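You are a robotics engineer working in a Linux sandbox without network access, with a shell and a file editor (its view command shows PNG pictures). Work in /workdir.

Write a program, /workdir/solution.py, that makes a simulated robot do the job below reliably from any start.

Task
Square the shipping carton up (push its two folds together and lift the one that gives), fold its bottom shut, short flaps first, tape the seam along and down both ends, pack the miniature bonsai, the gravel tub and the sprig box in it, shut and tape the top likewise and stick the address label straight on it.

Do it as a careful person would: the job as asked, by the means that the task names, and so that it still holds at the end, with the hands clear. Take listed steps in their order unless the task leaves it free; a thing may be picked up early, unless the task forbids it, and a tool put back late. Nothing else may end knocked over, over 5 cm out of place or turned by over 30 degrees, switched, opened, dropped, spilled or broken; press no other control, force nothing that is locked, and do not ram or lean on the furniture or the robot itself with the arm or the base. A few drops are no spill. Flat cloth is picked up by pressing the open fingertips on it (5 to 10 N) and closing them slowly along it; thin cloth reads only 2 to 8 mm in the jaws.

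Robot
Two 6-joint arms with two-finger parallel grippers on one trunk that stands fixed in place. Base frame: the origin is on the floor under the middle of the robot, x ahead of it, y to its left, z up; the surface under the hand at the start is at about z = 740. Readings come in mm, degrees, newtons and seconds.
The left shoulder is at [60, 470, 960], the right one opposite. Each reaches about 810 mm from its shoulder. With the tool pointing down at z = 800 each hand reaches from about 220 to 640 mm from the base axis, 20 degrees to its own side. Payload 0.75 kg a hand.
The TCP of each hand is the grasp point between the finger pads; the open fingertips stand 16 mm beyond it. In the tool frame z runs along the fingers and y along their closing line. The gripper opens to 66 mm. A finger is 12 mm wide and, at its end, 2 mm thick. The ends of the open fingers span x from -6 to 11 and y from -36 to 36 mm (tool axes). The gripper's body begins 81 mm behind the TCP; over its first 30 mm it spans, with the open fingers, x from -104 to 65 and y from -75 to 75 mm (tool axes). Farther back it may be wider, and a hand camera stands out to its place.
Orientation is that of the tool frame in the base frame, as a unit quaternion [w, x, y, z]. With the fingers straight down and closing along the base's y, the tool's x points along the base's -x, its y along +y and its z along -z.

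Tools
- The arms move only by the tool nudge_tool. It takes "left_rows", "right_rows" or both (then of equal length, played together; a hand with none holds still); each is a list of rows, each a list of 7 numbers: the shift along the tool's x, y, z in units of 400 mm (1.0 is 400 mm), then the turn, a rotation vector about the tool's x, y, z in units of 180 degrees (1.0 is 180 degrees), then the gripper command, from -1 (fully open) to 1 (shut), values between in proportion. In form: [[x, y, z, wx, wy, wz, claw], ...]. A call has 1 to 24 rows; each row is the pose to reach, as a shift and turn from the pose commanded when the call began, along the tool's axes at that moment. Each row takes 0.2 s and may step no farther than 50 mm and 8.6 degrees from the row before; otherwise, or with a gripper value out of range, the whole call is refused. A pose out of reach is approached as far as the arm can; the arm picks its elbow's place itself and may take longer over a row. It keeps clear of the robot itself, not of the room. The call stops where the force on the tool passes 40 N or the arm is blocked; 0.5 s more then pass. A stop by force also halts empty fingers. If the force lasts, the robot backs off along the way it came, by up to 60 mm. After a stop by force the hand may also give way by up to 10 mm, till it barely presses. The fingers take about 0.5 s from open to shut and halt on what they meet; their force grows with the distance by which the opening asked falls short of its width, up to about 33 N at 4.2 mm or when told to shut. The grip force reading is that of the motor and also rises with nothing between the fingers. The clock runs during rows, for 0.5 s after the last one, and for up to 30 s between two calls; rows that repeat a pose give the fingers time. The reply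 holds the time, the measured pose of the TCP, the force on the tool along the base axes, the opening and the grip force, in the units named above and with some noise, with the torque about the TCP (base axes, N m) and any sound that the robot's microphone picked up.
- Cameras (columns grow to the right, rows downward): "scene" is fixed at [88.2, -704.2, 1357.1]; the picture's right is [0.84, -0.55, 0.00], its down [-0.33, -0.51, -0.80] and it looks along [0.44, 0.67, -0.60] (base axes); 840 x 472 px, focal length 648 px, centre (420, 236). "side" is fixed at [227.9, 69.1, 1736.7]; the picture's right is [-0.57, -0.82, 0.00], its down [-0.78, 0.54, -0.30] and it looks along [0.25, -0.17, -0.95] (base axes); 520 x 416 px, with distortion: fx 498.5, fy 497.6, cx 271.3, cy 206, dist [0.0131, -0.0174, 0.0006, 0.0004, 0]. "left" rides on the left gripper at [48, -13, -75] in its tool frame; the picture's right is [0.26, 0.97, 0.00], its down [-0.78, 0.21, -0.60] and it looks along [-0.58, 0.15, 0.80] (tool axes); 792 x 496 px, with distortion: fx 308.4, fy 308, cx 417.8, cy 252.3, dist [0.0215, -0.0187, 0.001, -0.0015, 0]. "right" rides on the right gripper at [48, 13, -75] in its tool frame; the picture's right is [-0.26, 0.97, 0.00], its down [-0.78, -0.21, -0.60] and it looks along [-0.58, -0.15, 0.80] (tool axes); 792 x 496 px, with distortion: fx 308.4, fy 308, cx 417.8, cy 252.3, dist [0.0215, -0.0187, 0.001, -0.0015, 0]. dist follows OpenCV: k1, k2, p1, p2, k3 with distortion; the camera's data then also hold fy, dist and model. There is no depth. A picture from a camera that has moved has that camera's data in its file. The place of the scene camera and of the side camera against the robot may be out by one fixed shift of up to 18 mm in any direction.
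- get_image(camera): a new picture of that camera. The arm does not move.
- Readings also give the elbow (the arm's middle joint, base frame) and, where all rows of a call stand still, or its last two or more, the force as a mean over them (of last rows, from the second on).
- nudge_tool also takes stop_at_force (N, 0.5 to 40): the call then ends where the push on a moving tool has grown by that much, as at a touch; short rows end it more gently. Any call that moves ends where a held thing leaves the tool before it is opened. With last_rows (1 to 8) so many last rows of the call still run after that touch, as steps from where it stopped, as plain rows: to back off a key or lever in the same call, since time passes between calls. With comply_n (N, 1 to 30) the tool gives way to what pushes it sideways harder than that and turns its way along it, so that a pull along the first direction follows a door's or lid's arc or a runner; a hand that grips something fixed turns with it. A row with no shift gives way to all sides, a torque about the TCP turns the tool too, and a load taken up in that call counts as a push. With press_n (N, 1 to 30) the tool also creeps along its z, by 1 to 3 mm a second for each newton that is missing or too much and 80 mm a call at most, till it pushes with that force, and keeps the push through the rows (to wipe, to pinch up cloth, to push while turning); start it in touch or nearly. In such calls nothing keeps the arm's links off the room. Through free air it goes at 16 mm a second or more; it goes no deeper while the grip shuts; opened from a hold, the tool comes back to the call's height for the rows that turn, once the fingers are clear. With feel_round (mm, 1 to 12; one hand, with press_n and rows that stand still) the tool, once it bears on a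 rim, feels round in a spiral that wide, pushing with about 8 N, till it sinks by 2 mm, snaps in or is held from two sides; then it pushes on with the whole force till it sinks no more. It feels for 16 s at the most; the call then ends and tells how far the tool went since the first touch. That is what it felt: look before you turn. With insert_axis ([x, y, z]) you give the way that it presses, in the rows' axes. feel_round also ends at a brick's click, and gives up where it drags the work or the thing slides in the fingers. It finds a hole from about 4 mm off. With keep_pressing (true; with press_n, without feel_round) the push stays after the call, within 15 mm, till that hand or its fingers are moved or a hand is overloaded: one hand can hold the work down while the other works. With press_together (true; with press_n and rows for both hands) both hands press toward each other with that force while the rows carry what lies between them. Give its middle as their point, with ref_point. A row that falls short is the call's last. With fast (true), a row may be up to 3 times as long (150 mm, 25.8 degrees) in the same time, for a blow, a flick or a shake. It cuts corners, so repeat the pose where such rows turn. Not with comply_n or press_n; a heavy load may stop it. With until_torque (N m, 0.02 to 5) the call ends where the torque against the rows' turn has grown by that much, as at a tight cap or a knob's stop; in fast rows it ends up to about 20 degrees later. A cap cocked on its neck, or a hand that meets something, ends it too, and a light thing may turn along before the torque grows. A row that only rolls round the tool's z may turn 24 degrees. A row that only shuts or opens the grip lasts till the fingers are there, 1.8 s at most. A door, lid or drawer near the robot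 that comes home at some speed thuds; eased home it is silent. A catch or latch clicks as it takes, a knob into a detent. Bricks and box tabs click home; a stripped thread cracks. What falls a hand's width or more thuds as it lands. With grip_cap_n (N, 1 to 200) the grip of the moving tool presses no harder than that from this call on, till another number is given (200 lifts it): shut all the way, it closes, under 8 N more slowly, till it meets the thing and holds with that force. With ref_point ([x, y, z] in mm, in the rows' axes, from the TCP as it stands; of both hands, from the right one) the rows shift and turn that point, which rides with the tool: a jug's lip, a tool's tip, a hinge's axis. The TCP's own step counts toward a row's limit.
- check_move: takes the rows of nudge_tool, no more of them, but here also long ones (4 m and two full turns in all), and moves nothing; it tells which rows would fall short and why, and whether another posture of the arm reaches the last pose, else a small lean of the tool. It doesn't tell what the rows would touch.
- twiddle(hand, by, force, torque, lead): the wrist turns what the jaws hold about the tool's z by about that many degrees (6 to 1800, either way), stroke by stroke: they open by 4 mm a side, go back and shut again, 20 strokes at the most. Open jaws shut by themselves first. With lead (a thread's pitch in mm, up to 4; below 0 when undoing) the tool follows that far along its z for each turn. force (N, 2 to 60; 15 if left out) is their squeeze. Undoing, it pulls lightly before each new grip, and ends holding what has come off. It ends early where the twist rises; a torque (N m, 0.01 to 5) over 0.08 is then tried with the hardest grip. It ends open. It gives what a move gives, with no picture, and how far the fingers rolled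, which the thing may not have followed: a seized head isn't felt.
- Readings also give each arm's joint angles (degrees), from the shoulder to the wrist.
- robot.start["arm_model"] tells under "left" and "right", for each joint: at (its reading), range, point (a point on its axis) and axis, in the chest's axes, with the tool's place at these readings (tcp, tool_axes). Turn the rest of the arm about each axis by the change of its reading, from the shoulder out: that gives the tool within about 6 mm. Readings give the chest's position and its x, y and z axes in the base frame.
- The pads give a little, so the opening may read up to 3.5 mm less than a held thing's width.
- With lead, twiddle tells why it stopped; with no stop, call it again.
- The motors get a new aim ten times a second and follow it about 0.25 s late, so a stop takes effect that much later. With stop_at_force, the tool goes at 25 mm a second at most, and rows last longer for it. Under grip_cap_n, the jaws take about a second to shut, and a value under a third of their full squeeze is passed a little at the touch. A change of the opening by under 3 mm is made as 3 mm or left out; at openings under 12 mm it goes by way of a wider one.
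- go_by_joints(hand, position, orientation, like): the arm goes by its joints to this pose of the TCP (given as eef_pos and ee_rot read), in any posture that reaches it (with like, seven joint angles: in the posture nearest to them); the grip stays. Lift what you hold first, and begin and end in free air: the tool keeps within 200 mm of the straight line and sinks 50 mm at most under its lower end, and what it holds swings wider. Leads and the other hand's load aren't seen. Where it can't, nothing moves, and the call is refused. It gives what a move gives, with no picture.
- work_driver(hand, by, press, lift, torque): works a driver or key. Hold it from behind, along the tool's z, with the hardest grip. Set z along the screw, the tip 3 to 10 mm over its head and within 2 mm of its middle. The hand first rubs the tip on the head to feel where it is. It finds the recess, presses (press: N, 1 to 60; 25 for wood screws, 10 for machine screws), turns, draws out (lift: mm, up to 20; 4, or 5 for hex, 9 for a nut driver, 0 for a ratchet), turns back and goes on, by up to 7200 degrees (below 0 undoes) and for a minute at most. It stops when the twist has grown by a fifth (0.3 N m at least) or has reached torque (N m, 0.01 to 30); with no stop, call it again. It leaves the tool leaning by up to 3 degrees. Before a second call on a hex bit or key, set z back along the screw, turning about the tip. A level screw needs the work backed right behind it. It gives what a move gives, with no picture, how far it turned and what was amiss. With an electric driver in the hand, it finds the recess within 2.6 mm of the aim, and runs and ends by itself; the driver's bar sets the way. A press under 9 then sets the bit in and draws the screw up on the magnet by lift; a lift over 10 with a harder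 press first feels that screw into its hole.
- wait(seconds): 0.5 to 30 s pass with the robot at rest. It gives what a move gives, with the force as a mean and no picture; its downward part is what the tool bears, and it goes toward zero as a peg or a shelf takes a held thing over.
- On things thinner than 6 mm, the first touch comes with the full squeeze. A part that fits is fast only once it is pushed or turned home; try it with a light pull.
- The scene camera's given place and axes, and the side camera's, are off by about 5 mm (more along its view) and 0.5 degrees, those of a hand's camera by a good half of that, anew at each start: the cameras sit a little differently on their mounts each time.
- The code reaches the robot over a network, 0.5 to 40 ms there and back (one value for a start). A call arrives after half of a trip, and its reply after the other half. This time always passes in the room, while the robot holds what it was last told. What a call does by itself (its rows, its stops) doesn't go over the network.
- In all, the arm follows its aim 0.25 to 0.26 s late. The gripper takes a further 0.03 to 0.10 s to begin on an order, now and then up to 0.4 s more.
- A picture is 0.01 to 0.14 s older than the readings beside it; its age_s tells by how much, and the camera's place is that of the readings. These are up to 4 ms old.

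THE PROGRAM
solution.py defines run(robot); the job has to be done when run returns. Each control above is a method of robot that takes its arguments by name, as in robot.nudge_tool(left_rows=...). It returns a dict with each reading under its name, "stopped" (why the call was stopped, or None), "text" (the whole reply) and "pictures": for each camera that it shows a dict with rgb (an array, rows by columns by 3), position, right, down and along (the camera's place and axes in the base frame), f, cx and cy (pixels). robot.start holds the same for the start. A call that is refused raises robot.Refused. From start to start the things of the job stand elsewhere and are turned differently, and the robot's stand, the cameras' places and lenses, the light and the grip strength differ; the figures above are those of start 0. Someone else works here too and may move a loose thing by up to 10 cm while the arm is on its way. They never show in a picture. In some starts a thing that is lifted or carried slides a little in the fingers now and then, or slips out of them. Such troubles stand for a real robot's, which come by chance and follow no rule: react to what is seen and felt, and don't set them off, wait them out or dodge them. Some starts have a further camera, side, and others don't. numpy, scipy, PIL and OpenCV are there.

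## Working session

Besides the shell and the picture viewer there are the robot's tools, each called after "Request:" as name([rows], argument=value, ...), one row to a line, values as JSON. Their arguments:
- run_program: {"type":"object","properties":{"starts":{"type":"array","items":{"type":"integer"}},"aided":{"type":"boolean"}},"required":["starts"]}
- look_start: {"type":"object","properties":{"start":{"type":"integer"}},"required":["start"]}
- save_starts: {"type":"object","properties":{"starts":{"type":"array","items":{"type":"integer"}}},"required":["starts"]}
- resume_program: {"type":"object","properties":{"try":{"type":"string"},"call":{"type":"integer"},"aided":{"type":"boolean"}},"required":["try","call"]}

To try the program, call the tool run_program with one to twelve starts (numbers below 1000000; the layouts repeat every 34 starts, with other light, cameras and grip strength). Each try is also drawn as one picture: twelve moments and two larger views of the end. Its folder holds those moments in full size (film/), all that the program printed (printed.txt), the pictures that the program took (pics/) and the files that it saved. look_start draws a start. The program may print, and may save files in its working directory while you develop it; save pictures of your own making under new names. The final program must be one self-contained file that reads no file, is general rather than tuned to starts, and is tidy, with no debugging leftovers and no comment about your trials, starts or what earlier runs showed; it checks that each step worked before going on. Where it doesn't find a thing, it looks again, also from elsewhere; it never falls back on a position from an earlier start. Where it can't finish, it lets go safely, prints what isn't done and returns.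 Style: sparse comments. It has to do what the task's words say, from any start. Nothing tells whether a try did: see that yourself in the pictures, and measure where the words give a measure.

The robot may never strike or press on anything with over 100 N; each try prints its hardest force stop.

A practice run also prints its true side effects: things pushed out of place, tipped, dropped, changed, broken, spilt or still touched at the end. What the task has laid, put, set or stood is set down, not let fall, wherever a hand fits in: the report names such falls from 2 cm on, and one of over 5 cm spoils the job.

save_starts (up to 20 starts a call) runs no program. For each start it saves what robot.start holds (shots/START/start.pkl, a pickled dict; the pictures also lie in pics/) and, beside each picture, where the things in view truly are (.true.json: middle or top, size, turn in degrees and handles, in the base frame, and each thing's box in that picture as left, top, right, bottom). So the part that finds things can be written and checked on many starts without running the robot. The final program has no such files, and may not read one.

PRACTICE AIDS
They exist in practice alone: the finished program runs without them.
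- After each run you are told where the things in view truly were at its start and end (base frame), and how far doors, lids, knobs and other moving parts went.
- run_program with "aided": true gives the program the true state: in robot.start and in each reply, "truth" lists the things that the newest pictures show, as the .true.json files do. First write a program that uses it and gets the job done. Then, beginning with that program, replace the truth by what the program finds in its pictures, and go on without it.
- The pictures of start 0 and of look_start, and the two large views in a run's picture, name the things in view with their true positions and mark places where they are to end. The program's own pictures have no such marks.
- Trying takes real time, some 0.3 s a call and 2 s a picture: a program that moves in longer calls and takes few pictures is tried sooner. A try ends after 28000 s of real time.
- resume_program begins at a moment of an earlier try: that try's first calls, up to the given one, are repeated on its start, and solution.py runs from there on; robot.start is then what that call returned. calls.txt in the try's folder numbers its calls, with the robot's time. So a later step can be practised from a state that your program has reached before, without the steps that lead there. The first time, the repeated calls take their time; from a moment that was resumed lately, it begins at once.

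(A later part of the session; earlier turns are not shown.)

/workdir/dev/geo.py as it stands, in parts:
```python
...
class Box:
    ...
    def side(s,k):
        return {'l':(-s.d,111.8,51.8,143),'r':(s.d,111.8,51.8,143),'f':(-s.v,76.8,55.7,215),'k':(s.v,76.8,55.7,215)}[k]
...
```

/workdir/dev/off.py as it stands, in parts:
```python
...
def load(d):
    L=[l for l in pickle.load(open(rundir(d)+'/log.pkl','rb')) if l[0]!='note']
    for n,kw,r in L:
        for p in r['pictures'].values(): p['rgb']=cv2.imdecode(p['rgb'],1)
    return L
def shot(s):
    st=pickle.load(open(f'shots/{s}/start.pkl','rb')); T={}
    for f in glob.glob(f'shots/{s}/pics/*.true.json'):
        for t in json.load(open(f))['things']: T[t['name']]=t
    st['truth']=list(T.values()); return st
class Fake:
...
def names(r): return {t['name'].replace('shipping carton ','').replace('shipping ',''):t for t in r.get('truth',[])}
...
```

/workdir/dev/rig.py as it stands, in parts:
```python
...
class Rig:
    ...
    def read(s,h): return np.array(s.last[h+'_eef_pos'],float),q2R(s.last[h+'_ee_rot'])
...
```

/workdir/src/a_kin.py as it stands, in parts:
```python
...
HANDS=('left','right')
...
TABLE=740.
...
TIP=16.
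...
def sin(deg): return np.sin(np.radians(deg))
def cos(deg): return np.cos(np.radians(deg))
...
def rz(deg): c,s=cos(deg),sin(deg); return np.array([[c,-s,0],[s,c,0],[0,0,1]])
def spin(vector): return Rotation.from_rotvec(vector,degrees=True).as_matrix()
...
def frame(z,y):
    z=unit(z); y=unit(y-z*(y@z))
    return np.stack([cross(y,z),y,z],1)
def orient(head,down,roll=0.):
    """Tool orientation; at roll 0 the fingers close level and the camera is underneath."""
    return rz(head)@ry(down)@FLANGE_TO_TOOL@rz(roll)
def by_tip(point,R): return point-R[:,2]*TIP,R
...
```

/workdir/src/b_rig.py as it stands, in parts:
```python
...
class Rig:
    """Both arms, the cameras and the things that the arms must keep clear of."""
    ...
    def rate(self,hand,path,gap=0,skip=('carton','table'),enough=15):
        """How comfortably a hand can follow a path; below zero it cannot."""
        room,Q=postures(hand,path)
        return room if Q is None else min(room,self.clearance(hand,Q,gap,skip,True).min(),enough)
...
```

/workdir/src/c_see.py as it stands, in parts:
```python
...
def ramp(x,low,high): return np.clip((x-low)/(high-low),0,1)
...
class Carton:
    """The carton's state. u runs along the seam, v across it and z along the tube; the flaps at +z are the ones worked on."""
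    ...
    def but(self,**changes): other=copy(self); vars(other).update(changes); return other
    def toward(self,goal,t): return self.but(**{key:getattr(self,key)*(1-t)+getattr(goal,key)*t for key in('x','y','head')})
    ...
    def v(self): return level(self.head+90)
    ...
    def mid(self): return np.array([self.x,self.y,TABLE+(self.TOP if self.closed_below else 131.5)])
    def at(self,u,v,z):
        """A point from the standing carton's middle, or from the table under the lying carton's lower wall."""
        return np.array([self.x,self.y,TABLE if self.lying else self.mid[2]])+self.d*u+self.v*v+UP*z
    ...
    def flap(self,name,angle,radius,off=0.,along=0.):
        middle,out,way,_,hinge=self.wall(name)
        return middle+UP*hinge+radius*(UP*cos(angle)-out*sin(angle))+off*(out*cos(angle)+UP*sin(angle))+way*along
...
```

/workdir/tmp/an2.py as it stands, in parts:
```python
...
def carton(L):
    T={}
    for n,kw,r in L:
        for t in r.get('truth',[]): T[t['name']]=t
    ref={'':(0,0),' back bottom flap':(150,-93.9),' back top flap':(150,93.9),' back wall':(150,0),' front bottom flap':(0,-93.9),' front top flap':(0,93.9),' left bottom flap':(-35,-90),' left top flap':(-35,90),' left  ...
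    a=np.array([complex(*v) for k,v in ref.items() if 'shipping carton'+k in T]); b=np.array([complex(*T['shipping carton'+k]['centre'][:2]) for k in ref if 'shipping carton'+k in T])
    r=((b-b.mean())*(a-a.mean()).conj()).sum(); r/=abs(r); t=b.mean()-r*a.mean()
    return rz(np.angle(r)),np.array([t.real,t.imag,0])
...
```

```bash
cd /workdir && for f in gun tape turn pack x_lab x_splay x_pen; do echo "### $f"; cat dev/$f.py; done; echo '### geo'; sed -n 1,60p dev/geo.py
```

```text
### gun
ROL=np.array([144,-50,0.])
def gun_in_hand(b):
    t=truth(b)['red tape gun']; p,R=b.pose('right'); y=-R[:,1]; a=unit(np.array(t['centre'])-t['handles'][0]-17*y); y=unit(y-a*(a@y))
    G=np.stack([a,y,np.cross(a,y)],1); b.GP=G.T@(p-t['centre']); b.GR=G.T@R
    if np.linalg.norm(b.GP-[-42,-15,0])>25: print('nominal grip'); b.GP=np.array([-42,-15,0.]); b.GR=frame([.786,0,-.618],[0,-1,0])
    balls=np.array([(-130,-17,0,20),(-90,-17,0,20),(41,10,0,62),(100,-20,0,35),(140,-40,0,32)],float); balls[:,:3]=(balls[:,:3]-b.GP)@b.GR; b.load={'right':balls}
def gunpose(b,B,u,z,psi,v=0.):
    f=np.radians(psi); P=-B.d; a=-(P*np.cos(f)+UP*np.sin(f)); bb=-P*np.sin(f)+UP*np.cos(f); G=np.stack([a,bb,np.cross(a,bb)],1)
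    return B.at(u,v,z)+G@(b.GP-ROL),G@b.GR,None
def roller(b,B):
    p,R=b.pose('right'); x=p+R@b.GR.T@(ROL-b.GP)-B.c; return np.array([x@B.d,x@B.v,x[2]])
def G(b,B,tag,cams=('scene',)):
    for c in cams: b.look(c)
    snap(b); T=truth(b); F=b.force('right'); c=T.get('carton'); g=T.get('red tape gun'); I=lambda x:','.join('%d'%round(v) for v in x)
    new={n:t for n,t in T.items() if 'tape' in n and 'gun' not in n or 'strip' in n}
    tr=''
    if g:
        y=-b.pose('right')[1][:,1]; a=unit(np.array(g['centre'])-g['handles'][0]-17*y); x=g['centre']+a*144-50*unit(y-a*(a@y))-B.c; tr='('+I([x@B.d,x@B.v,x[2]])+')'
    print(tag,'#%d'%ncall(b),'rol',I(roller(b,B)),tr,'F',I([F@B.d,F@B.v,F[2]]),'L',I(b.force('left')),I(b.miss('left')),c and f"C{I(c['centre'])} y{c['yaw']:.0f} t{c['tilt']}",
      ' '.join('%.0f'%T[n]['now'] for n in T if n.startswith(('front','back')) and 'flap' in n),new or '',[l for l in b.last['text'].split('\n') if 'sound' in l or 'hear' in l or 'micro' in l] or '')
def roll(b,B,keys,tag,n=2):
    h='right'; keys=np.array([b.key]+keys,float); b.key=keys[-1]
    L=np.r_[0,np.cumsum(np.maximum(np.linalg.norm(np.diff(keys[:,:2],axis=0),axis=1)/5,abs(np.diff(keys[:,2]))/2)+1e-6)]; t=np.linspace(0,L[-1],int(L[-1])+2)[1:]
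    for k in np.stack([np.interp(t,L,x) for x in keys.T],1)[None]: b.play({h:[gunpose(b,B,*x) for x in k]})
    G(b,B,tag)
### tape
TOP=57.2
def stroke(b,B,keys,step=7.):
    h='right'; keys=np.array([b.key]+keys,float); b.key=keys[-1]; out=[]
    L=np.r_[0,np.cumsum(np.maximum(np.linalg.norm(np.diff(keys[:,:2],axis=0),axis=1)/step,abs(np.diff(keys[:,2]))/4)+1e-6)]; t=np.linspace(0,L[-1],int(L[-1])+2)[1:]
    for u,z,psi,fu,fz in np.stack([np.interp(t,L,x) for x in keys.T],1):
        p,R,_=gunpose(b,B,u,z,psi,b.vc); F=B.d*fu+UP*fz; b.push[h]=F+UP*3; b.twist[h]=np.cross(B.at(u,0,z)-p,F)/1000
        if b.play({h:[(p,ex(b.twist[h]*.085)@R,None)]}): return
        b.vc=np.clip(b.vc-.3*roller(b,B)[1],-8,8)
        if b.last.get('heard'): out.append('%s@%s'%(b.last['heard'],','.join('%d'%x for x in (u,z))))
    print('   ',*out,'vc %.1f'%b.vc)
def tape(b,B):
    h='right'; world(b,B,60,gun=False); travel(b,h,*gunpose(b,B,170,TOP+40,120)); b.push[h]=UP*3
    b.move(h,*gunpose(b,B,60,TOP+45,115)); b.settle(h,most=3); G(b,B,'show',['left','scene']); gun_in_hand(b); print(b.GP,b.GR[0]*100)
    b.move(h,*gunpose(b,B,150,TOP+35,130)); b.move(h,*gunpose(b,B,142,12,141)); b.settle(h,most=3); b.key=(142,12,141,0,0); b.vc=0; G(b,B,'near')
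    stroke(b,B,[(125.5,12,141,0,0)]); stroke(b,B,[(125.5,12,141,-4,0)]); stroke(b,B,[(125.5,12,141,-8,0)]); G(b,B,'touch')
    stroke(b,B,[(125.5,50,130,-8,0)],5); G(b,B,'wall')
    stroke(b,B,[(128,TOP+4,128,0,0),(129,TOP+22,126,0,0)]); G(b,B,'up')
    stroke(b,B,[(103,TOP+22,124,0,0),(103,TOP+12,124,0,-2)]); stroke(b,B,[(103,TOP+12,124,0,-8)]); G(b,B,'corner')
    stroke(b,B,[(-20,TOP+12,88,0,-8)],5); G(b,B,'half')
    p,R=b.aim('left'); b.push['left']=np.zeros(3); b.move('left',p+UP*14,step=8)
    RL=orient(B.head-42,48,0); at=lambda z:B.at(-52,57,TOP+z)-RL[:,2]*16-RL[:,0]*6
    b.move('left',at(16),RL,30,step=20); b.move('left',at(3)); b.settle('left'); b.push['left']=-UP*10; b.move('left',at(0)); G(b,B,'steady')
    stroke(b,B,[(-104,TOP+12,54,0,-8)],5); G(b,B,'top')
    stroke(b,B,[(-108,TOP+15,37,0,-2),(-130,TOP+15,34,0,0),(-128,TOP-6,33,1,0)]); G(b,B,'round'); b.push['left']=-UP*10-B.d*3
    stroke(b,B,[(-125.5,TOP-8,32,8,0),(-125.5,10,32,8,0)],5); G(b,B,'end wall')
    stroke(b,B,[(-125.5,10,56,7,0)]); G(b,B,'cut'); b.push['left']=-UP*10
    stroke(b,B,[(-150,20,55,0,0),(-150,TOP+60,60,0,0)],30); b.move(h,*gunpose(b,B,150,TOP+120,110)); b.push['left']=np.zeros(3); b.move('left',at(70)); G(b,B,'away')
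def put_gun(b,B):
    h='right'; p,R=b.home; world(b,B,60,gun=False); travel(b,h,p+UP*130,R); b.push[h]=UP*3; b.move(h,p+UP*30,step=20); b.settle(h); b.push[h]=np.zeros(3); b.move(h,p-UP*2,step=8); b.grip(h,40); b.load={}
    b.move(h,p+UP*90); S(b,'gun back','scene',[h])
### turn
DIAG=np.degrees(np.arctan2(78.5,113.5))
def cage(h,c,head,th,way,first,out=0.,gap=56,pitch=22):
    e=np.array([np.cos(np.radians(head)),np.sin(np.radians(head)),0]); M=ex(e*np.radians(th*way)); s=SIDE[h]; n=-e*s
    R=M@orient(head+(0 if h=='left' else 180),pitch*np.cos(np.radians(th)),first[h]); side=M@np.cross(UP,n)
    return c-n*(138-gap/2*np.cos(np.radians(20.6))+out)+side*gap/2*np.sin(np.radians(20.6))*SKEW-R[:,2]*16-R[:,0]*6*np.clip((R[:,0]@n)*5,-1,1),R,gap
SKEW=-1
def turn(b,B,c2,h2):
    c0=B.at(0,0,-11); h0=B.head-DIAG; c2=np.array([*c2,740+68.]); best=[]
    def path(h,way,first):
        P=[cage(h,c0+UP*z,h0,0,way,first) for z in(0,15,30,50)]
        for t in np.linspace(0,1,31)[1:]:
            c=c0+(c2-c0)*t; c[2]=911+30*np.sin(np.pi*t)-25*t*t; P.append(cage(h,c,h0+(h2-h0)*t,180*t,way,first))
        return P+[cage(h,c2+UP*z,h2,180,way,first) for z in(55,35,20,10,4,0)]
    for way in(1,-1):
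        o=[max(((posture(h,path(h,way,{h:f}))[0],f) for f in(0,180))) for h in HANDS]; print(way,o); best.append((min(o)[0],way,{h:x[1] for h,x in zip(HANDS,o)}))
    _,way,first=max(best,key=lambda x:x[0]); P={h:path(h,way,first) for h in HANDS}
    for h in HANDS: travel(b,h,*cage(h,c0,h0,0,way,first,45),P[h])
    b.play({h:b.line(h,cage(h,c0,h0,0,way,first,5)[0],step=15) for h in HANDS}); b.settle(*HANDS)
    for i,j in((0,1),(1,4),(4,14),(14,24),(24,34),(34,40)):
        n=unit(P['right'][j-1][0]-P['left'][j-1][0])
        for h in HANDS: b.push[h]=-n*SIDE[h]*6+UP*.6
        b.play({h:P[h][i:j]*(3 if j==1 else 1) for h in HANDS})
    S(b,'down','scene')
    for h in HANDS: b.push[h]=np.zeros(3)
    b.play({h:b.line(h,cage(h,c2,h2,180,way,first,60)[0]+UP*25,step=12) for h in HANDS}); S(b,'turned','scene')
### pack
ITEMS={'sprig box':dict(grip=36,u=-38,off=20,lean=0,turn=0,floor=747.5),'gravel tub':dict(grip=58,u=74,off=0,lean=16,turn=180,floor=747.5),'miniature bonsai':dict(grip=34,u=15,off=0,lean=2,turn=180,floor=743.5)}
def down(head,lean):
    d=np.array([np.cos(np.radians(head)),np.sin(np.radians(head)),0]); z=-UP*np.cos(np.radians(lean))-d*np.sin(np.radians(lean))
    return frame(z,np.cross(UP,d)),d
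def pack(b,B,name):
    h='left'; it=ITEMS[name]; t=truth(b)[name]; c=np.array([*t['centre'][:2],TABLE+it['grip']]); world(b,B)
    for n in ITEMS:
        x=truth(b).get(n)
        if x and n!=name: b.things[n]=block(x['centre'],x['yaw'],x['size'])
    R1,_=down(B.head+it['turn'],it['lean']); p1=B.at(it['u'],0,0); p1[2]=it['floor']+it['grip']
    def grasp(head):
        R,d=down(head,it['lean']); return c+d*it['off'],R
    def score(head):
        p,R=grasp(head); m,q=posture(h,[(p,R),(p+UP*120,R)])
        return -99 if q is None else min(m,15)+min(clearance(b,h,q,66)[0],10)-abs(q[5]-ik(h,p1,R1)[5])*.02
    head=max([t['yaw'],t['yaw']+180] if it['off'] else range(0,360,15),key=score); p,R=grasp(head); print(name,head,score(head),posture(h,[(p1+UP*170,R1),(p1,R1)]))
    travel(b,h,p+UP*95,R,66,[(p,R)]); b.settle(h); S(b,'over','left',[h])
    if np.linalg.norm(truth(b)[name]['centre'][:2]-c[:2])>3: return pack(b,B,name)
    b.move(h,p,step=15); b.settle(h); b.grip(h,0,6,grip_cap_n=10); print(b.last['left_opening'],b.last['left_grasp_force'])
    b.push[h]=UP*1.; b.move(h,p+UP*110,step=20); S(b,'lifted','left',[h]); print(truth(b).get(name)['centre'])
    b.load[h]=np.array([[0,0,it['grip']-25,40.]]); top=p1-B.d*(12 if it['u']>50 else 0); top[2]=942+it['grip']; R2=next(R for R in(ex(-B.v*np.radians(a))@R1 for a in range(0,40,3)) if posture(h,[(top,R)])[0]>5); travel(b,h,top,R2,None,[(p1,R1)]); b.settle(h); S(b,'above','left',[h])
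    b.move(h,p1+UP*85,R1,step=25); b.settle(h); b.move(h,p1+UP*3,step=10); S(b,'in','left',[h]); print(truth(b).get(name)); b.move(h,p1-UP*3); S(b,'set','left',[h])
    b.grip(h,66,3,grip_cap_n=200); b.load.pop(h); b.move(h,p1+UP*85,step=25); b.move(h,top,R2,step=25); S(b,'out','left',[h]); x=truth(b).get(name); print(x and ((np.array(x['centre'])-B.c)@np.stack([B.d,B.v,UP],1),x['tilt'],x['yaw']))
### x_lab
def LB(b,tag,cams=('scene',),hands=HANDS):
    for c in cams: b.look(c)
    S(b,tag,None,hands); t=truth(b).get('address label'); B=b.B
    if t: x=t['centre']-B.c; print('    uvz',np.array([x@B.d,x@B.v,x[2]-57.2]),'yaw',t['yaw'],t['tilt'],np.array(t['foot_top_z'])-B.c[2]-57.2,b.last['left_opening'])
def main(b):
    h='left'; b.look('scene'); B=b.B=tbox(b); print(B.c,B.head); world(b,B,60); b.load={'left':np.array([(0,0,50,45),(0,20,90,45)],float)}; V=-22
    R=orient(B.head,20,-90); lay=lambda z,back=0:(B.at(57-np.sqrt(97**2-min(z,52)**2)-back,V,57.2+z)-R[:,2]*16,R)
    travel(b,h,*lay(110),None,[lay(4)]); b.load={}; b.move(h,*lay(65)); b.settle(h); LB(b,'over',['left','scene'],[h])
    for z in(50,35,20,6): b.move(h,*lay(z),step=4); b.settle(h,tries=1); LB(b,f'z{z}',['left','scene'],[h])
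    r='right'; RR=max((orient(B.head+180,72,ro) for ro in(0,180)),key=lambda R:posture(r,[(B.at(u,V,75),R) for u in(60,-60)])[0]); print(posture(r,[(B.at(u,V,75),RR) for u in(60,-60)]))
    rub=lambda u,z=0:(B.at(u,V,57.2+2+z)-RR[:,2]*16,RR)
    travel(b,r,*rub(48,50),30,[rub(-55)]); b.move(r,*rub(48,8)); b.settle(r); b.push[r]=-UP*5; b.move(r,*rub(48)); LB(b,'press',['right','scene'])
    b.move(r,*rub(-10),step=6); LB(b,'rub',['right','scene'])
    b.move(h,*lay(9),12); b.grip(h,12); LB(b,'open',['left','scene'])
    for k in(12,25,60): b.move(h,*lay(9,k),step=5); LB(b,f'back{k}',['left','scene'])
    b.move(h,*lay(80,110)); b.move(r,*rub(-54),step=6); LB(b,'rub2',['right','scene'])
    b.push[r]=np.zeros(3); b.move(r,*rub(-54,80)); LB(b,'up',['right','scene'])
### x_splay
def top_pinch(B,h,a,back=0.,lean=55.,roll=0):
    k='k' if h=='left' else 'f'; o=B.side(k)[0]; al,le=np.radians([a,lean]); up=UP*np.cos(al)-o*np.sin(al); z=-SIDE[h]*B.d*np.sin(le)-up*np.cos(le)
    R=frame(z,np.cross(up,-SIDE[h]*B.d))@rz(np.radians(roll)); return B.flap(k,a,67,0,45*SIDE[h])+up*back,R
def peek(b,eye,target,tag):
    p,R=camlook('left',np.array(eye,float),target); travel(b,'left',p,R); b.look('left')
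def main(b):
    b.look('scene'); B=tbox(b); print(B.c,B.head); B=Box(B.c,B.head%180-180,797.2); world(b,B)
    b.play({h:b.line(h,b.aim(h)[0]+UP*170+B.d*30*SIDE[h]) for h in HANDS})
    b.things['items']=block((360,250,783),0,(260,220,86))
    peek(b,(400,200,900),(540,220,800),'f1'); peek(b,(450,130,900),(540,220,800),'f2'); peek(b,(380,220,880),(456,315,780),'bonsai'); peek(b,(330,160,880),(312,283,770),'tub')
    T=Box((375,5),-78,797.2); P={}
    for h in HANDS:
        P[h]=max(([top_pinch(B,h,0,35,roll=r),top_pinch(B,h,0,roll=r)]+[top_pinch(T,h,a,roll=r) for a in range(0,-46,-5)] for r in(0,180)),key=lambda P:min(posture(h,P)[0],20)+3*(P[0][1][2,0]<0)); print(h,posture(h,P[h]))
        travel(b,h,*P[h][0],44,P[h])
    b.settle(*HANDS); b.play({h:b.line(h,*P[h][1],step=15) for h in HANDS}); b.settle(*HANDS); b.play({h:[b.aim(h)+(0,)]*4 for h in HANDS}); S(b,'pinch','scene')
    roll={h:0 if np.allclose(P[h][1][1],top_pinch(B,h,0)[1]) else 180 for h in HANDS}
    b.play({h:[top_pinch(Box(B.c+(T.c-B.c)*t,B.head+(T.head-B.head)*t,797.2),h,0,roll=roll[h])+(0,) for t in np.linspace(0,1,9)[1:]] for h in HANDS}); S(b,'moved','scene')
    for a0,a1 in((0,-20),(-20,-45)):
        for h in HANDS: o=T.side('k' if h=='left' else 'f')[0]; b.push[h]=o*3-UP*2; b.twist[h]=np.cross(UP,o)*.35
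        b.play({h:[top_pinch(T,h,a,roll=roll[h])+(0,) for a in np.linspace(a0,a1,6)[1:]] for h in HANDS}); S(b,f'a{a1}','scene')
    b.wait(5)
    for h in HANDS: b.push[h]=np.zeros(3); b.twist[h]=np.zeros(3)
    b.play({h:[top_pinch(T,h,a,roll=roll[h])+(0,) for a in np.linspace(-45,-22,5)[1:]] for h in HANDS}); b.play({h:[b.aim(h)+(24,)]*3 for h in HANDS})
    b.play({h:b.line(h,*top_pinch(T,h,-22,55,roll=roll[h]),step=15) for h in HANDS}); S(b,'free','scene'); b.look('side')
### x_pen
def main(b):
    b.dq={h:np.array(v) for h,v in DQ[7].items()}
    c=np.array([491,-59,TABLE]); a=np.radians(-83); d=np.array([np.cos(a),np.sin(a),0]); v=np.cross(UP,d)
    pl,RL=b.pose('left'); pr,RR=b.pose('right')
    b.play({'left':b.line('left',pl+UP*110+[-60,60,0]),'right':b.line('right',pr-v*25+UP*15)})
    b.anchor('left'); b.anchor('right'); b.move('left',[330,200,1000]); H=['right']
    zr=tilt(v-d*.2,34); RR=frame(zr,UP*np.sign(RR[2,1])); t=lowtip(RR,66)
    def Z(): p,R=b.pose('right'); return '%.1f'%((p+lowtip(R,66))[2]-TABLE)
    for name,p in(('table',c+d*80-v*146-t),('flap',c+d*80-v*120+UP*3.5-t)):
        b.move('right',p+UP*7,RR,66,step=6); b.settle('right')
        for F in(2,5,8,12,16):
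            b.move('right',p-UP*1,step=3); b.push['right']=-UP*F; b.play({'right':[(p-UP,RR,None)]*3}); z=Z(); f=b.force('right').round()
            b.push['right']=np.zeros(3); b.move('right',p+UP*7,step=3); b.look('right') if name=='flap' else 0; print(name,F,z,f,'up',Z(),b.force('right').round(),ang(b))
    b.move('right',p+UP*7-v*40,step=6); S(b,'out','right',H)
### geo
def hand_dist(h,p,R,gap,P,fingers=True):
    x,y,z=((P-p)@R).T
    def box(x0,x1,y0,y1,z0,z1):
        e=np.stack([np.maximum(x0-x,x-x1),np.maximum(y0-y,y-y1),np.maximum(z0-z,z-z1)])
        return np.linalg.norm(np.maximum(e,0),axis=0)+np.minimum(e.max(0),0)
    c=13*SIDE[h]; D=[box(-32,32,-75,75,-95,-75),box(-38,30,-35,35,-215,-85),box(-110,-38,-25,25,-130,-97),box(32,65,c-22,c+22,-100,-72)]
    if fingers:
        k=np.clip(16-z,0,64); D.append(box(-6-.3*k,6+.3*k,-99,99,-75,16)*0+np.max([.96*(np.abs(x)-6-.3*k),gap/2-np.abs(y),.94*(np.abs(y)-gap/2-2-.36*k),z-16,-75-z],0))
    return np.min(D,0).min()
def sheet(o,a,b,n=9.):
    s=np.linspace(0,1,int(np.linalg.norm(a)/n)+2); t=np.linspace(0,1,int(np.linalg.norm(b)/n)+2)
    return (o+s[:,None,None]*a+t[None,:,None]*b).reshape(-1,3)
class Box:
    def __init__(s,c,head,mid):
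        s.c=np.array([c[0],c[1],mid],float); a=np.radians(head); s.d=np.array([np.cos(a),np.sin(a),0]); s.v=np.cross(UP,s.d); s.head=head
    def at(s,u,v,z): return s.c+s.d*u+s.v*v+UP*z
    def side(s,k):
        return {'l':(-s.d,111.8,51.8,143),'r':(s.d,111.8,51.8,143),'f':(-s.v,76.8,55.7,215),'k':(s.v,76.8,55.7,215)}[k]
    def flap(s,k,deg,r,off=0.,along=0.):
        o,w,z,_=s.side(k); a=np.radians(deg); t=s.v if k in 'lr' else s.d
        return s.c+o*w+UP*z+r*(UP*np.cos(a)-o*np.sin(a))+off*(o*np.cos(a)+UP*np.sin(a))+t*along
    def flap_pts(s,k,deg,n=9.):
        w=s.side(k)[3]; o=s.flap(k,deg,0,0,-w/2); return sheet(o,s.flap(k,deg,76.3,0,-w/2)-o,s.flap(k,deg,0,0,w/2)-o,n)
    def wall_pts(s,k):
        w=s.side(k)[3]+7; o=s.flap(k,0,0,0,-w/2); return sheet(o,-UP*111,s.flap(k,0,0,0,w/2)-o)
def orient(head,down,roll):
    z=tilt([np.cos(np.radians(head)),np.sin(np.radians(head)),0],down); return frame(z,[-np.sin(np.radians(head)),np.cos(np.radians(head)),0])@rz(np.radians(roll))
def reach_margin(h,path):
    q=ik(h,*path[0][:2]); m=99
    for p,R,*_ in path:
        q=ik(h,np.array(p,float),R,q) if q is not None else None
        if q is None: return -99
        m=min(m,margin(q),abs(q[4])-12,trunk_gap(h,p,R),(q[2]-2)*0+(592-np.linalg.norm(p-R[:,2]*199.6-[60,-470*SIDE[h],960]))*.7)
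    return m
def tbox(b):
    T=truth(b); t=T['carton']; a=np.radians(t['yaw']); v=np.array([-np.sin(a),np.cos(a),0]); c=np.array(t['centre'],float)
    if sum((np.array(x['centre'])-c)@v for n,x in T.items() if 'wall' in n or 'flap' in n)<0: v=-v
    m=next(((np.array(T[x]['centre'])+T[y]['centre'])/2 for x,y in(('carton','back wall'),('left wall','right wall')) if x in T and y in T),c+v*76.8)
    return Box(m,np.degrees(a)%180-180,c[2]+.3)
def tip(p,R): return p-R[:,2]*16
def edge(B,k,a,R,beyond=22,along=0.,gap=0):
    o=B.side(k)[0]; f=unit(R[:,2]*[1,1,0]); p=B.flap(k,a,76.3,0,along)+f*beyond-R[:,2]*16; P=B.flap_pts(k,a,3); P=P[np.linalg.norm(P-p,axis=1)<60]; lo,hi=-30,40
    for z in np.arange(40,-30,-.5):
        if hand_dist('left',p+UP*z,R,gap,P)<1.75: return p+UP*z
def chains(h,Q):
    s=SIDE[h]; Q=np.radians(Q); E=lambda a,t:Rot.from_euler(a,t[:,None]).as_matrix()
    S=np.array([60,-470.*s,960]); R2=E('z',s*Q[:,0])@E('y',Q[:,1]); R3=R2@E('y',Q[:,2]-np.pi/2)
    elbow=S+R2@[60,0,300]; wrist=elbow+R3@[300,0,0]; R6=R3@E('x',s*Q[:,3])@E('y',Q[:,4])@E('x',s*Q[:,5])
    return S,elbow,wrist,wrist+R6@[199.6,0,0],R6@TOOL
def hand_balls(h,gap):
    g=gap/2; B=[(0,s*(g+y),z,r) for s in(-1,1) for y,z,r in((1,12,6),(4,0,11),(8,-18,17),(12,-40,24),(12,-62,26))]
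    B+=[(x,y,-85,18) for x in(-17,17) for y in(-60,-30,0,30,60)]
    return np.array(B+[(-5,0,-115,42),(0,0,-160,42),(0,0,-200,45),(-90,0,-113,35),(-55,0,-110,25),(50,13*SIDE[h],-85,25)],float)
def arm_balls(h,Q,gap,load=None):
    S,E,W,T,R=chains(h,np.atleast_2d(Q)); B=hand_balls(h,gap)
    if load is not None: B=np.vstack([B,load])
    t=np.linspace(0,.85,5)[None,:,None]
    P=np.concatenate([T[:,None]+B[:,:3]@R.transpose(0,2,1),E[:,None]+(W-E)[:,None]*t,S+(E-S)[:,None]*t[:,2:]],1)
    return P,np.r_[B[:,3],[40]*5,[50]*3]
def block(c,head,size): return np.array(c,float),rz(np.radians(head)),np.array(size,float)/2
```

View /workdir/start0/pics/000_scene.png

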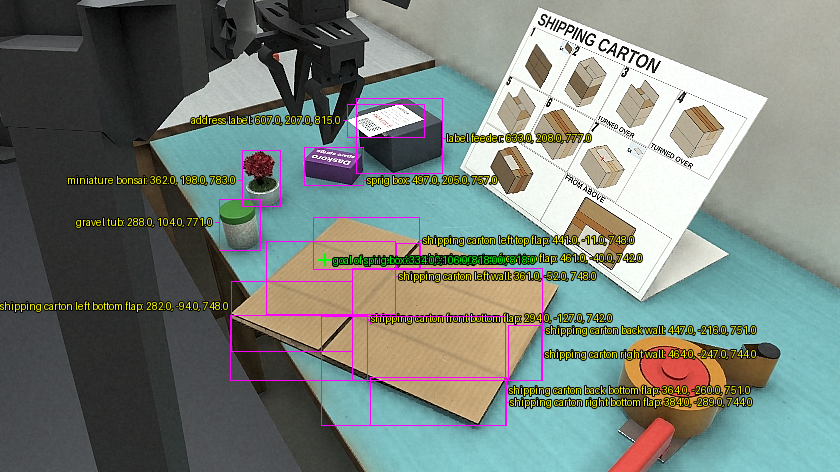

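```bash
cd /workdir && cat dev/off.py; cat dev/x_roll.py; sed -n 60,133p dev/geo.py | grep -n "def " ; grep -n "def lowtip\|def tilt\|def rolls\|def cframe\|def tube\|def tipz" -A4 dev/aid.py dev/rig.py dev/base.py | cut -c1-220
```

```text
# offline helpers: rebuild Views from logs
import sys,pickle,glob,json,time,os
os.chdir('/workdir')
for f in sorted(glob.glob('src/[a-y]_*.py')): exec(compile(open(f).read(),f,'exec'))
def DBG(*a,**k): pass
np.set_printoptions(suppress=True,linewidth=190,precision=1)
DQ={7:{'left':[.57,-.08,.19,-1.95,.07,-.21],'right':[-1.09,.26,.15,4.09,-1.73,1.7]},1:{'left':[.08,.22,-.36,-.13,.24,3.56],'right':[-.11,-.09,.37,.55,-.93,.25]}}
def rundir(d): return sorted(glob.glob(f'runs/{d}*'))[0]
def load(d):
    L=[l for l in pickle.load(open(rundir(d)+'/log.pkl','rb')) if l[0]!='note']
    for n,kw,r in L:
        for p in r['pictures'].values(): p['rgb']=cv2.imdecode(p['rgb'],1)
    return L
def shot(s):
    st=pickle.load(open(f'shots/{s}/start.pkl','rb')); T={}
    for f in glob.glob(f'shots/{s}/pics/*.true.json'):
        for t in json.load(open(f))['things']: T[t['name']]=t
    st['truth']=list(T.values()); return st
class Fake:
    def __init__(s,st): s.start=st
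def names(r): return {t['name'].replace('shipping carton ','').replace('shipping ',''):t for t in r.get('truth',[])}
def replay(L,rig):
    for i,(n,kw,r) in enumerate(L):
        if 'left_eef_pos' in r:
            for a in rig.arms.values(): a.update(r)
        if n in('get_image','start'):
            for c,p in r['pictures'].items():
                if c!='side': yield i,View(rig,c,p),names(r)
def draw(v,parts,reach=4,step=7.,z=1):
    im=cv2.resize(np.clip(v.rgb,0,255).astype(np.uint8)[...,::-1],None,fx=z,fy=z,interpolation=cv2.INTER_CUBIC)
    for u in outline(v,parts,step)[1]: cv2.circle(im,tuple(int(round((x+.5)*z-.5)) for x in u),1,(0,0,255),-1)
    for u in edges(v,parts,reach,step)[1]: cv2.circle(im,tuple(int(round((x+.5)*z-.5)) for x in u),1,(0,255,0),-1)
    return im
def mont(ims,cols,w,out='tmp/m.png'):
    o=[cv2.resize(i,(w,int(w*i.shape[0]/i.shape[1])),interpolation=cv2.INTER_AREA if w<i.shape[1] else cv2.INTER_CUBIC) for i in ims]; H=max(i.shape[0] for i in o); o=[np.pad(i,((0,H-i.shape[0]),(0,0),(0,0))) for i in o]
    while len(o)%cols: o.append(o[0]*0)
    cv2.imwrite(out,np.vstack([np.hstack(o[i:i+cols]) for i in range(0,len(o),cols)]))
def crop(v,im,p,r,z=1):
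    u=(v.pixels(np.array(p,float))*z).astype(int); im=np.pad(im,((r,r),(r,r),(0,0))); u=np.clip(u,0,[im.shape[1]-2*r,im.shape[0]-2*r]); return im[u[1]:u[1]+2*r,u[0]:u[0]+2*r]
def pinch_pose(B,k,a,back=0.,r=57.,lean=15.):
    o=B.side(k)[0]; al,le=np.radians([a,lean]); up=UP*np.cos(al)-o*np.sin(al); z=B.d*np.cos(le)-up*np.sin(le)
    R=frame(z,np.cross(up,B.d)); return B.flap(k,a,r,0,-84)-z*back,R
def crease(b,B,k,to=None):
    h='left'; world(b,B); then=[pinch_pose(to or B,k,a) for a in range(0,71,10)]; print(posture(h,then)); travel(b,h,*pinch_pose(B,k,0,65),40,then); b.move(h,*pinch_pose(B,k,0,50)); b.settle(h); S(b,'pre','left',[h])
    b.move(h,*pinch_pose(B,k,0),step=15); b.settle(h); b.grip(h,0,4); S(b,'pinch','scene',[h]); print(b.last['left_opening'])
    if to:
        B=to; b.move(h,*pinch_pose(B,k,0),step=12); b.settle(h); S(b,'moved','scene',[h])
    axis=np.cross(UP,-B.side(k)[0])
    for a0,a1 in((0,20),(20,45),(45,70)):
        b.push[h]=-UP*8; b.twist[h]=axis*(.6-8*.057*np.sin(np.radians(a1)))
        b.play({h:[pinch_pose(B,k,a)+(0,) for a in np.linspace(a0,a1,7)[1:]]}); S(b,f'a{a1}','scene',[h]); print(b.last['left_opening'],b.last['left_torque'])
    b.wait(15); b.push[h]=np.zeros(3); b.twist[h]=np.zeros(3)
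    b.play({h:[pinch_pose(B,k,a)+(0,) for a in np.linspace(70,40,6)[1:]]}); b.grip(h,24); S(b,'open','scene',[h])
    b.move(h,*pinch_pose(B,k,40,65),step=15); S(b,'out','scene',[h]); return B
def main(b):
    b.look('scene'); B=tbox(b); B.c+=B.d*3
    b.play({h:b.line(h,b.aim(h)[0]+UP*80+B.d*30*SIDE[h]) for h in HANDS})
    world(b,B); travel(b,'right',np.array([400,-470,1000.]),orient(0,60,0))
    B=crease(b,B,'k',Box((372,-166),-50,871.5)); crease(b,B,'f'); b.look('side')
1:def block(c,head,size): return np.array(c,float),rz(np.radians(head)),np.array(size,float)/2
2:def clearance(b,h,Q,gap=None):
11:def route(b,h,qa,qb,gap=None,room=25.):
13:    def free(u,v):
32:def spare(h,q):
35:def posture(h,path):
44:def hop(b,h,q):
47:def travel(b,h,p,R,g=None,then=()):
61:def world(b,B=None,top=132,gun=True):
66:def comply(b,h): J=jac(h,b.q(h))[:3]; return 1000*J@(J/STIFF).T
67:def follow(b,paths,most=10.,per=2,gain=.75,note=None):
dev/aid.py:27:def tilt(head,down):
dev/aid.py-28-    a=np.radians(down); return unit(head)*np.cos(a)-UP*np.sin(a)
dev/aid.py-29-def best(h,p,z,y):
dev/aid.py-30-    c=[frame(z,y),frame(z,-np.array(y))]
dev/aid.py-31-    return max(c,key=lambda R:-999 if ik(h,p,R) is None else -abs(ik(h,p,R)[5]))
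--
dev/aid.py:49:def lowtip(R,gap): return R[:,2]*16-np.sign(R[2,1])*R[:,1]*(gap/2+2)
dev/aid.py:50:def cframe(b):
dev/aid.py-51-    t=truth(b)['carton']; a=np.radians(t['yaw']); d=np.array([np.cos(a),np.sin(a),0]); return np.array([*t['centre'][:2],TABLE]),d,np.cross(UP,d)
dev/aid.py-52-def path_margin(h,path,dq=0):
dev/aid.py-53-    q=ik(h,*path[0][:2]); m=99
dev/aid.py-54-    for p,R,*_ in path:
--
dev/aid.py:59:def rolls(h,pts,z,y):
dev/aid.py-60-    return max([frame(z,y),frame(z,-np.array(y))],key=lambda R:path_margin(h,[(p,R) for p in pts]))
dev/aid.py:61:def tipz(b,h,gap=66): p,R=b.pose(h); return (p+lowtip(R,gap))[2]
dev/aid.py-62-def begin(b,s=7):
dev/aid.py-63-    b.dq={h:np.array(v) for h,v in DQ[s].items()}
dev/aid.py-64-    for h in HANDS: b.anchor(h)
dev/aid.py:65:def tube(b):
dev/aid.py-66-    T=truth(b); t=T['carton']; a=np.radians(t['yaw']); d=np.array([np.cos(a),np.sin(a),0])
dev/aid.py-67-    th=[T[n]['now'] if n!='back wall' else 180-T[n]['now'] for n in('left wall','right wall','back wall') if n in T]
dev/aid.py-68-    return np.array(t['centre'],float),d,np.cross(UP,d),th[0]
dev/aid.py-69-def pick_roll(h,make):
```

```bash
cd /workdir && cat > src/f_square.py <<'EOF'

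#: Squaring the carton up
def low_tip(R): return R[:,2]*TIP-np.sign(R[2,1])*R[:,1]*35
def pry_pose(carton,hand,style,inward=0.,up=0.):
    """The lower fingertip before the ledge of the lower flap (left) or before the raised fold (right)."""
    turn,roll=style
    if hand=='right': R=orient(carton.head+163+turn,31,roll); return carton.at(274-inward,-112,up)-low_tip(R),R
    R=orient(carton.head+45+turn,33,roll)
    return carton.at(0,inward-142,up)-low_tip(R)-R[:,0]*6*np.sign(R[:,0]@carton.v),R
def pry_path(carton,hand,style): return [pry_pose(carton,hand,style,*at) for at in((0,60),(0,0),(20,0) if hand=='left' else(45,58))]
PRY_STYLES=list(product((0,-12,12),(90,-90)))
def fold_pose(carton,hand,shear=0.,back=0.):
    """A hand on its fold of the lying carton."""
    if hand=='left': return by_tip(carton.at(-110-back,0,1.5),orient(carton.head,41,-90))
    return carton.at(121+150*cos(shear)+back,0,max(22.3,3.5+150*sin(shear))),orient(carton.head+180,80+24*ramp(shear,45,75),180)
def standing(carton): return carton.but(lying=False)
def shear_pose(carton,hand,style,back=0.):
    """A hand pinching a long flap of the standing carton near the end on its side."""
    turn,roll=style
    if hand=='right': p,R=carton.flap('front',0,62,0,72),orient(carton.head+180,55+turn,roll)
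    else: p,R=carton.flap('back',0,64,0,-62),frame(orient(carton.head,53+turn)[:,2]-carton.v*.14,carton.v)@rz(roll)
    return p-R[:,2]*back,R
def raising(carton,goal,style,t,back=0.):
    """The left hand's pose while it stands the lying carton up at the goal."""
    upright=standing(carton).toward(goal,t); p,R=shear_pose(upright,'left',style,back); M=spin(upright.d*90*(1-t))
    lying=carton.at(75*cos(carton.shear),0,carton.BOARD+75*sin(carton.shear)); mid=lying+(goal.mid-lying)*t
    mid[2]=TABLE+132*sin(90*t)+(lying[2]-TABLE)*cos(90*t)+min(30*t,8)
    return mid+M@(p-upright.mid),M@R
SHEAR_STYLES=list(product((0,-12,12),(0,180)))
EOF
cat > tmp/fs.py <<'EOF'
exec(open('dev/off.py').read())
st=shot(7); rig=Rig(Fake(st))
def best(h,paths,gap=0): return max(rig.rate(h,p,gap) for p in paths)
P=Carton(385,0,-88,46)
print('roll x.v',fold_pose(Carton(450,-55,-90,2,True),'left')[1][:,0])
for head in(-105,-90,-75,-60):
    print('head',head,'   cols x=380..530; pryL pryR foldL foldR raise')
    for y in(-150,-110,-70,-30,10):
        row=[]
        for x in(380,410,440,470,500,530):
            c=Carton(x,y,head,2,True); r=[best(h,[pry_path(c,h,s) for s in PRY_STYLES],66) for h in HANDS]
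            r+=[rig.rate('left',[fold_pose(c,'left',0,b) for b in(15,0)]),rig.rate('right',[fold_pose(c,'right',t) for t in(5,30,60,98)],66)]
            r+=[best('left',[[raising(c.but(shear=48),P,s,0,42)]+[raising(c.but(shear=48),P,s,t) for t in np.linspace(0,1,6)] for s in SHEAR_STYLES])]
            k=int(np.argmin(r)); row.append('%4d%s'%(r[k],'lrLRS'[k]))
        print('%5d'%y,*row)
EOF
python3 tmp/fs.py
python3 - <<'EOF'
exec(open('/workdir/dev/off.py').read())
for s in range(34):
    T=names(shot(s)); g=lambda n:(lambda t:'%4d %4d %4d'%(*t['centre'][:2],t['yaw']) if t else ' '*14)(next((t for k,t in T.items() if k==n),None))
    print('%2d'%s,'C',g('carton'),'F',g('label feeder'))
EOF
```

```text
roll x.v [-1. -0. -0.]
head -105    cols x=380..530; pryL pryR foldL foldR raise
 -150  -36r  -30r   -5r  -10L  -99L  -99L
 -110  -36r  -30r   -7r   -2r  -99L  -99L
  -70  -36r  -30r   -8r   -2r   -1L  -99L
  -30  -36r  -30r   -7r   -1r    0R  -99R
   10  -36r  -30r   -3r   -4R  -99R  -99R
head -90    cols x=380..530; pryL pryR foldL foldR raise
 -150  -29l  -16l   -2S    0S    3S   -2L
 -110  -29l  -16l   -2S    0S    3S    3L
  -70  -29l  -16l   -3S    0S    3S   -4R
  -30  -29l  -16l   -3S    0S   -5R  -99R
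   10  -29l  -16l   -3S  -99R  -99R  -99R
head -75    cols x=380..530; pryL pryR foldL foldR raise
 -150  -35l  -16l   -6l   -7S  -99S  -99S
 -110  -35l  -16l   -6l    0S    3S    0S
  -70  -35l  -16l   -6l    0S    2S  -99R
  -30  -35l  -16l   -6l    0S  -99R  -99R
   10  -35l  -16l   -6l  -99R  -99R  -99R
head -60    cols x=380..530; pryL pryR foldL foldR raise
 -150  -99l  -99l  -99l  -99l  -99l  -99l
 -110  -99S  -99S  -99S  -99S  -99l  -99l
  -70  -34l  -16l  -10l   -3S  -99R  -99R
  -30  -34l  -16l  -10l   -6R  -99R  -99R
   10  -34l  -16l  -99R  -99R  -99R  -99R
 0 C  378  -83  -62 F  633  208  -89
 1 C  423  -92  -95 F               
 2 C  450 -105  -90 F  581  170  -90
 3 C  404 -180  -64 F  629  116  -83
 4 C  409 -143  -81 F               
 5 C  497 -161  -99 F  603   79  -73
 6 C  355 -157 -102 F  537  207 -109
 7 C  450  -55  -90 F  581  220  -90
 8 C  420 -168  -91 F               
 9 C  361 -144  -88 F  531  197 -100
10 C  461 -112  -60 F  670  125  -65
11 C  500   -5  -90 F  631  270  -90
12 C  382 -193  -58 F               
13 C  502  -24  -97 F  559  326  -61
14 C  476 -144  -72 F  620   91  -74
15 C  394 -117  -85 F               
16 C  483 -194  -93 F  597   54 -103
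17 C  447 -139  -84 F  601  219  -86
18 C  408 -123  -68 F               
19 C  380 -149  -91 F  625  131  -83
20 C  399 -115  -92 F  614  174  -88
21 C  356  -76  -74 F  588  236  -82
22 C  357 -119 -101 F  582  108 -105
23 C  471 -132  -77 F  624  165  -89
24 C  405 -145  -79 F               
25 C  444  -36  -66 F               
26 C  536 -219  -94 F  573  101  -93
27 C  405 -197  -90 F  522   91  -81
28 C  397 -230  -93 F  614   27 -102
29 C  416  -97  -96 F  581  220  -90
30 C  472 -110  -62 F  597  112 -118
31 C  509 -148 -102 F               
32 C                F  603   89  -74
33 C                F  584  161  -83
```

```bash
cd /workdir && python3 - <<'EOF'
exec(open('/workdir/dev/off.py').read())
R=pickle.load(open('tmp/rough.pkl','rb')); print(type(R),len(R)); k=list(R)[0]; print(k,R[k])
for s in range(34):
    T=names(shot(s)); r=R[s] if s in R else {}
    print(s,' '.join('%s:%s'%(n[:3],'%d,%d,%d'%tuple(v[0] if len(v)==2 else v) if v is not None else '-') for n,v in r.items() if n in('label','leaflet','tape gun')),'|',' '.join('%s:%d,%d,%d'%(n[:3],*t['centre'][:2],t['yaw']) for n,t in T.items() if n=='address label'))
EOF
```

```text
<class 'dict'> 204
(0, 'sprig box') [500 185 -40]
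0  | add:607,207,-89
1  | add:505,170,-90
2  | add:555,170,-90
3  | add:603,113,-83
4  | add:660,109,-91
5  | add:578,71,-73
6  | add:513,216,-109
7  | add:555,220,-90
8  | add:531,196,-62
9  | add:506,202,-100
10  | add:647,114,-65
11  | add:605,270,-90
12  | add:597,153,-120
13  | add:536,313,-61
14  | add:595,84,-74
15  | add:660,99,-98
16  | add:572,60,-103
17  | add:575,217,-86
18  | add:605,147,-89
19  | add:599,128,-83
20  | add:588,173,-88
21  | add:562,233,-82
22  | add:557,115,-105
23  | add:598,164,-89
24  | add:585,114,-114
25  | add:587,261,-111
26  | add:547,102,-93
27  | add:496,87,-81
28  | add:589,32,-102
29  | add:555,220,-90
30  | add:574,124,-118
31  | add:673,162,-81
32  | add:578,82,-74
33  | add:558,158,-83
```

```bash
cd /workdir && python3 - <<'EOF'
exec(open('/workdir/dev/off.py').read())
R=pickle.load(open('tmp/rough.pkl','rb'))
for n in('leaflet','tape gun'): print(n,' '.join('%d:%d,%d,%d'%(s,*R[s,n]) for s in range(34)))
EOF
```

```text
leaflet 0:808,-138,-90 1:792,-178,-90 2:840,-186,-85 3:784,-362,-85 4:832,-274,-90 5:776,-250,-90 6:744,-98,-85 7:848,-154,-90 8:872,-178,-100 9:760,-90,-90 10:904,-306,-85 11:872,-146,-95 12:792,-282,-95 13:824,-106,-95 14:824,-226,-85 15:832,-266,-80 16:880,-186,-90 17:896,-546,-50 18:832,-274,-90 19:784,-218,-95 20:728,-202,-90 21:784,-130,-95 22:720,-242,-95 23:808,-226,-85 24:840,-130,-95 25:800,-90,-85 26:880,-338,-95 27:744,-226,-90 28:744,-282,-90 29:832,-146,-90 30:824,-162,-90 31:840,-202,-100 32:872,-338,-90 33:816,-122,-85
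tape gun 0:555,-470,12 1:415,-510,12 2:510,-525,0 3:425,-580,-20 4:510,-480,0 5:410,-500,-4 6:490,-505,20 7:520,-530,12 8:625,-625,-4 9:525,-480,8 10:540,-480,-4 11:510,-395,8 12:445,-505,-8 13:620,-430,0 14:400,-635,36 15:500,-495,-12 16:565,-535,12 17:480,-610,-28 18:500,-465,12 19:440,-480,4 20:455,-595,20 21:435,-500,8 22:395,-580,20 23:495,-475,-4 24:500,-480,-8 25:420,-445,0 26:525,-580,12 27:485,-650,44 28:515,-615,-8 29:470,-475,32 30:510,-530,0 31:590,-520,-8 32:485,-615,60 33:480,-465,12
```

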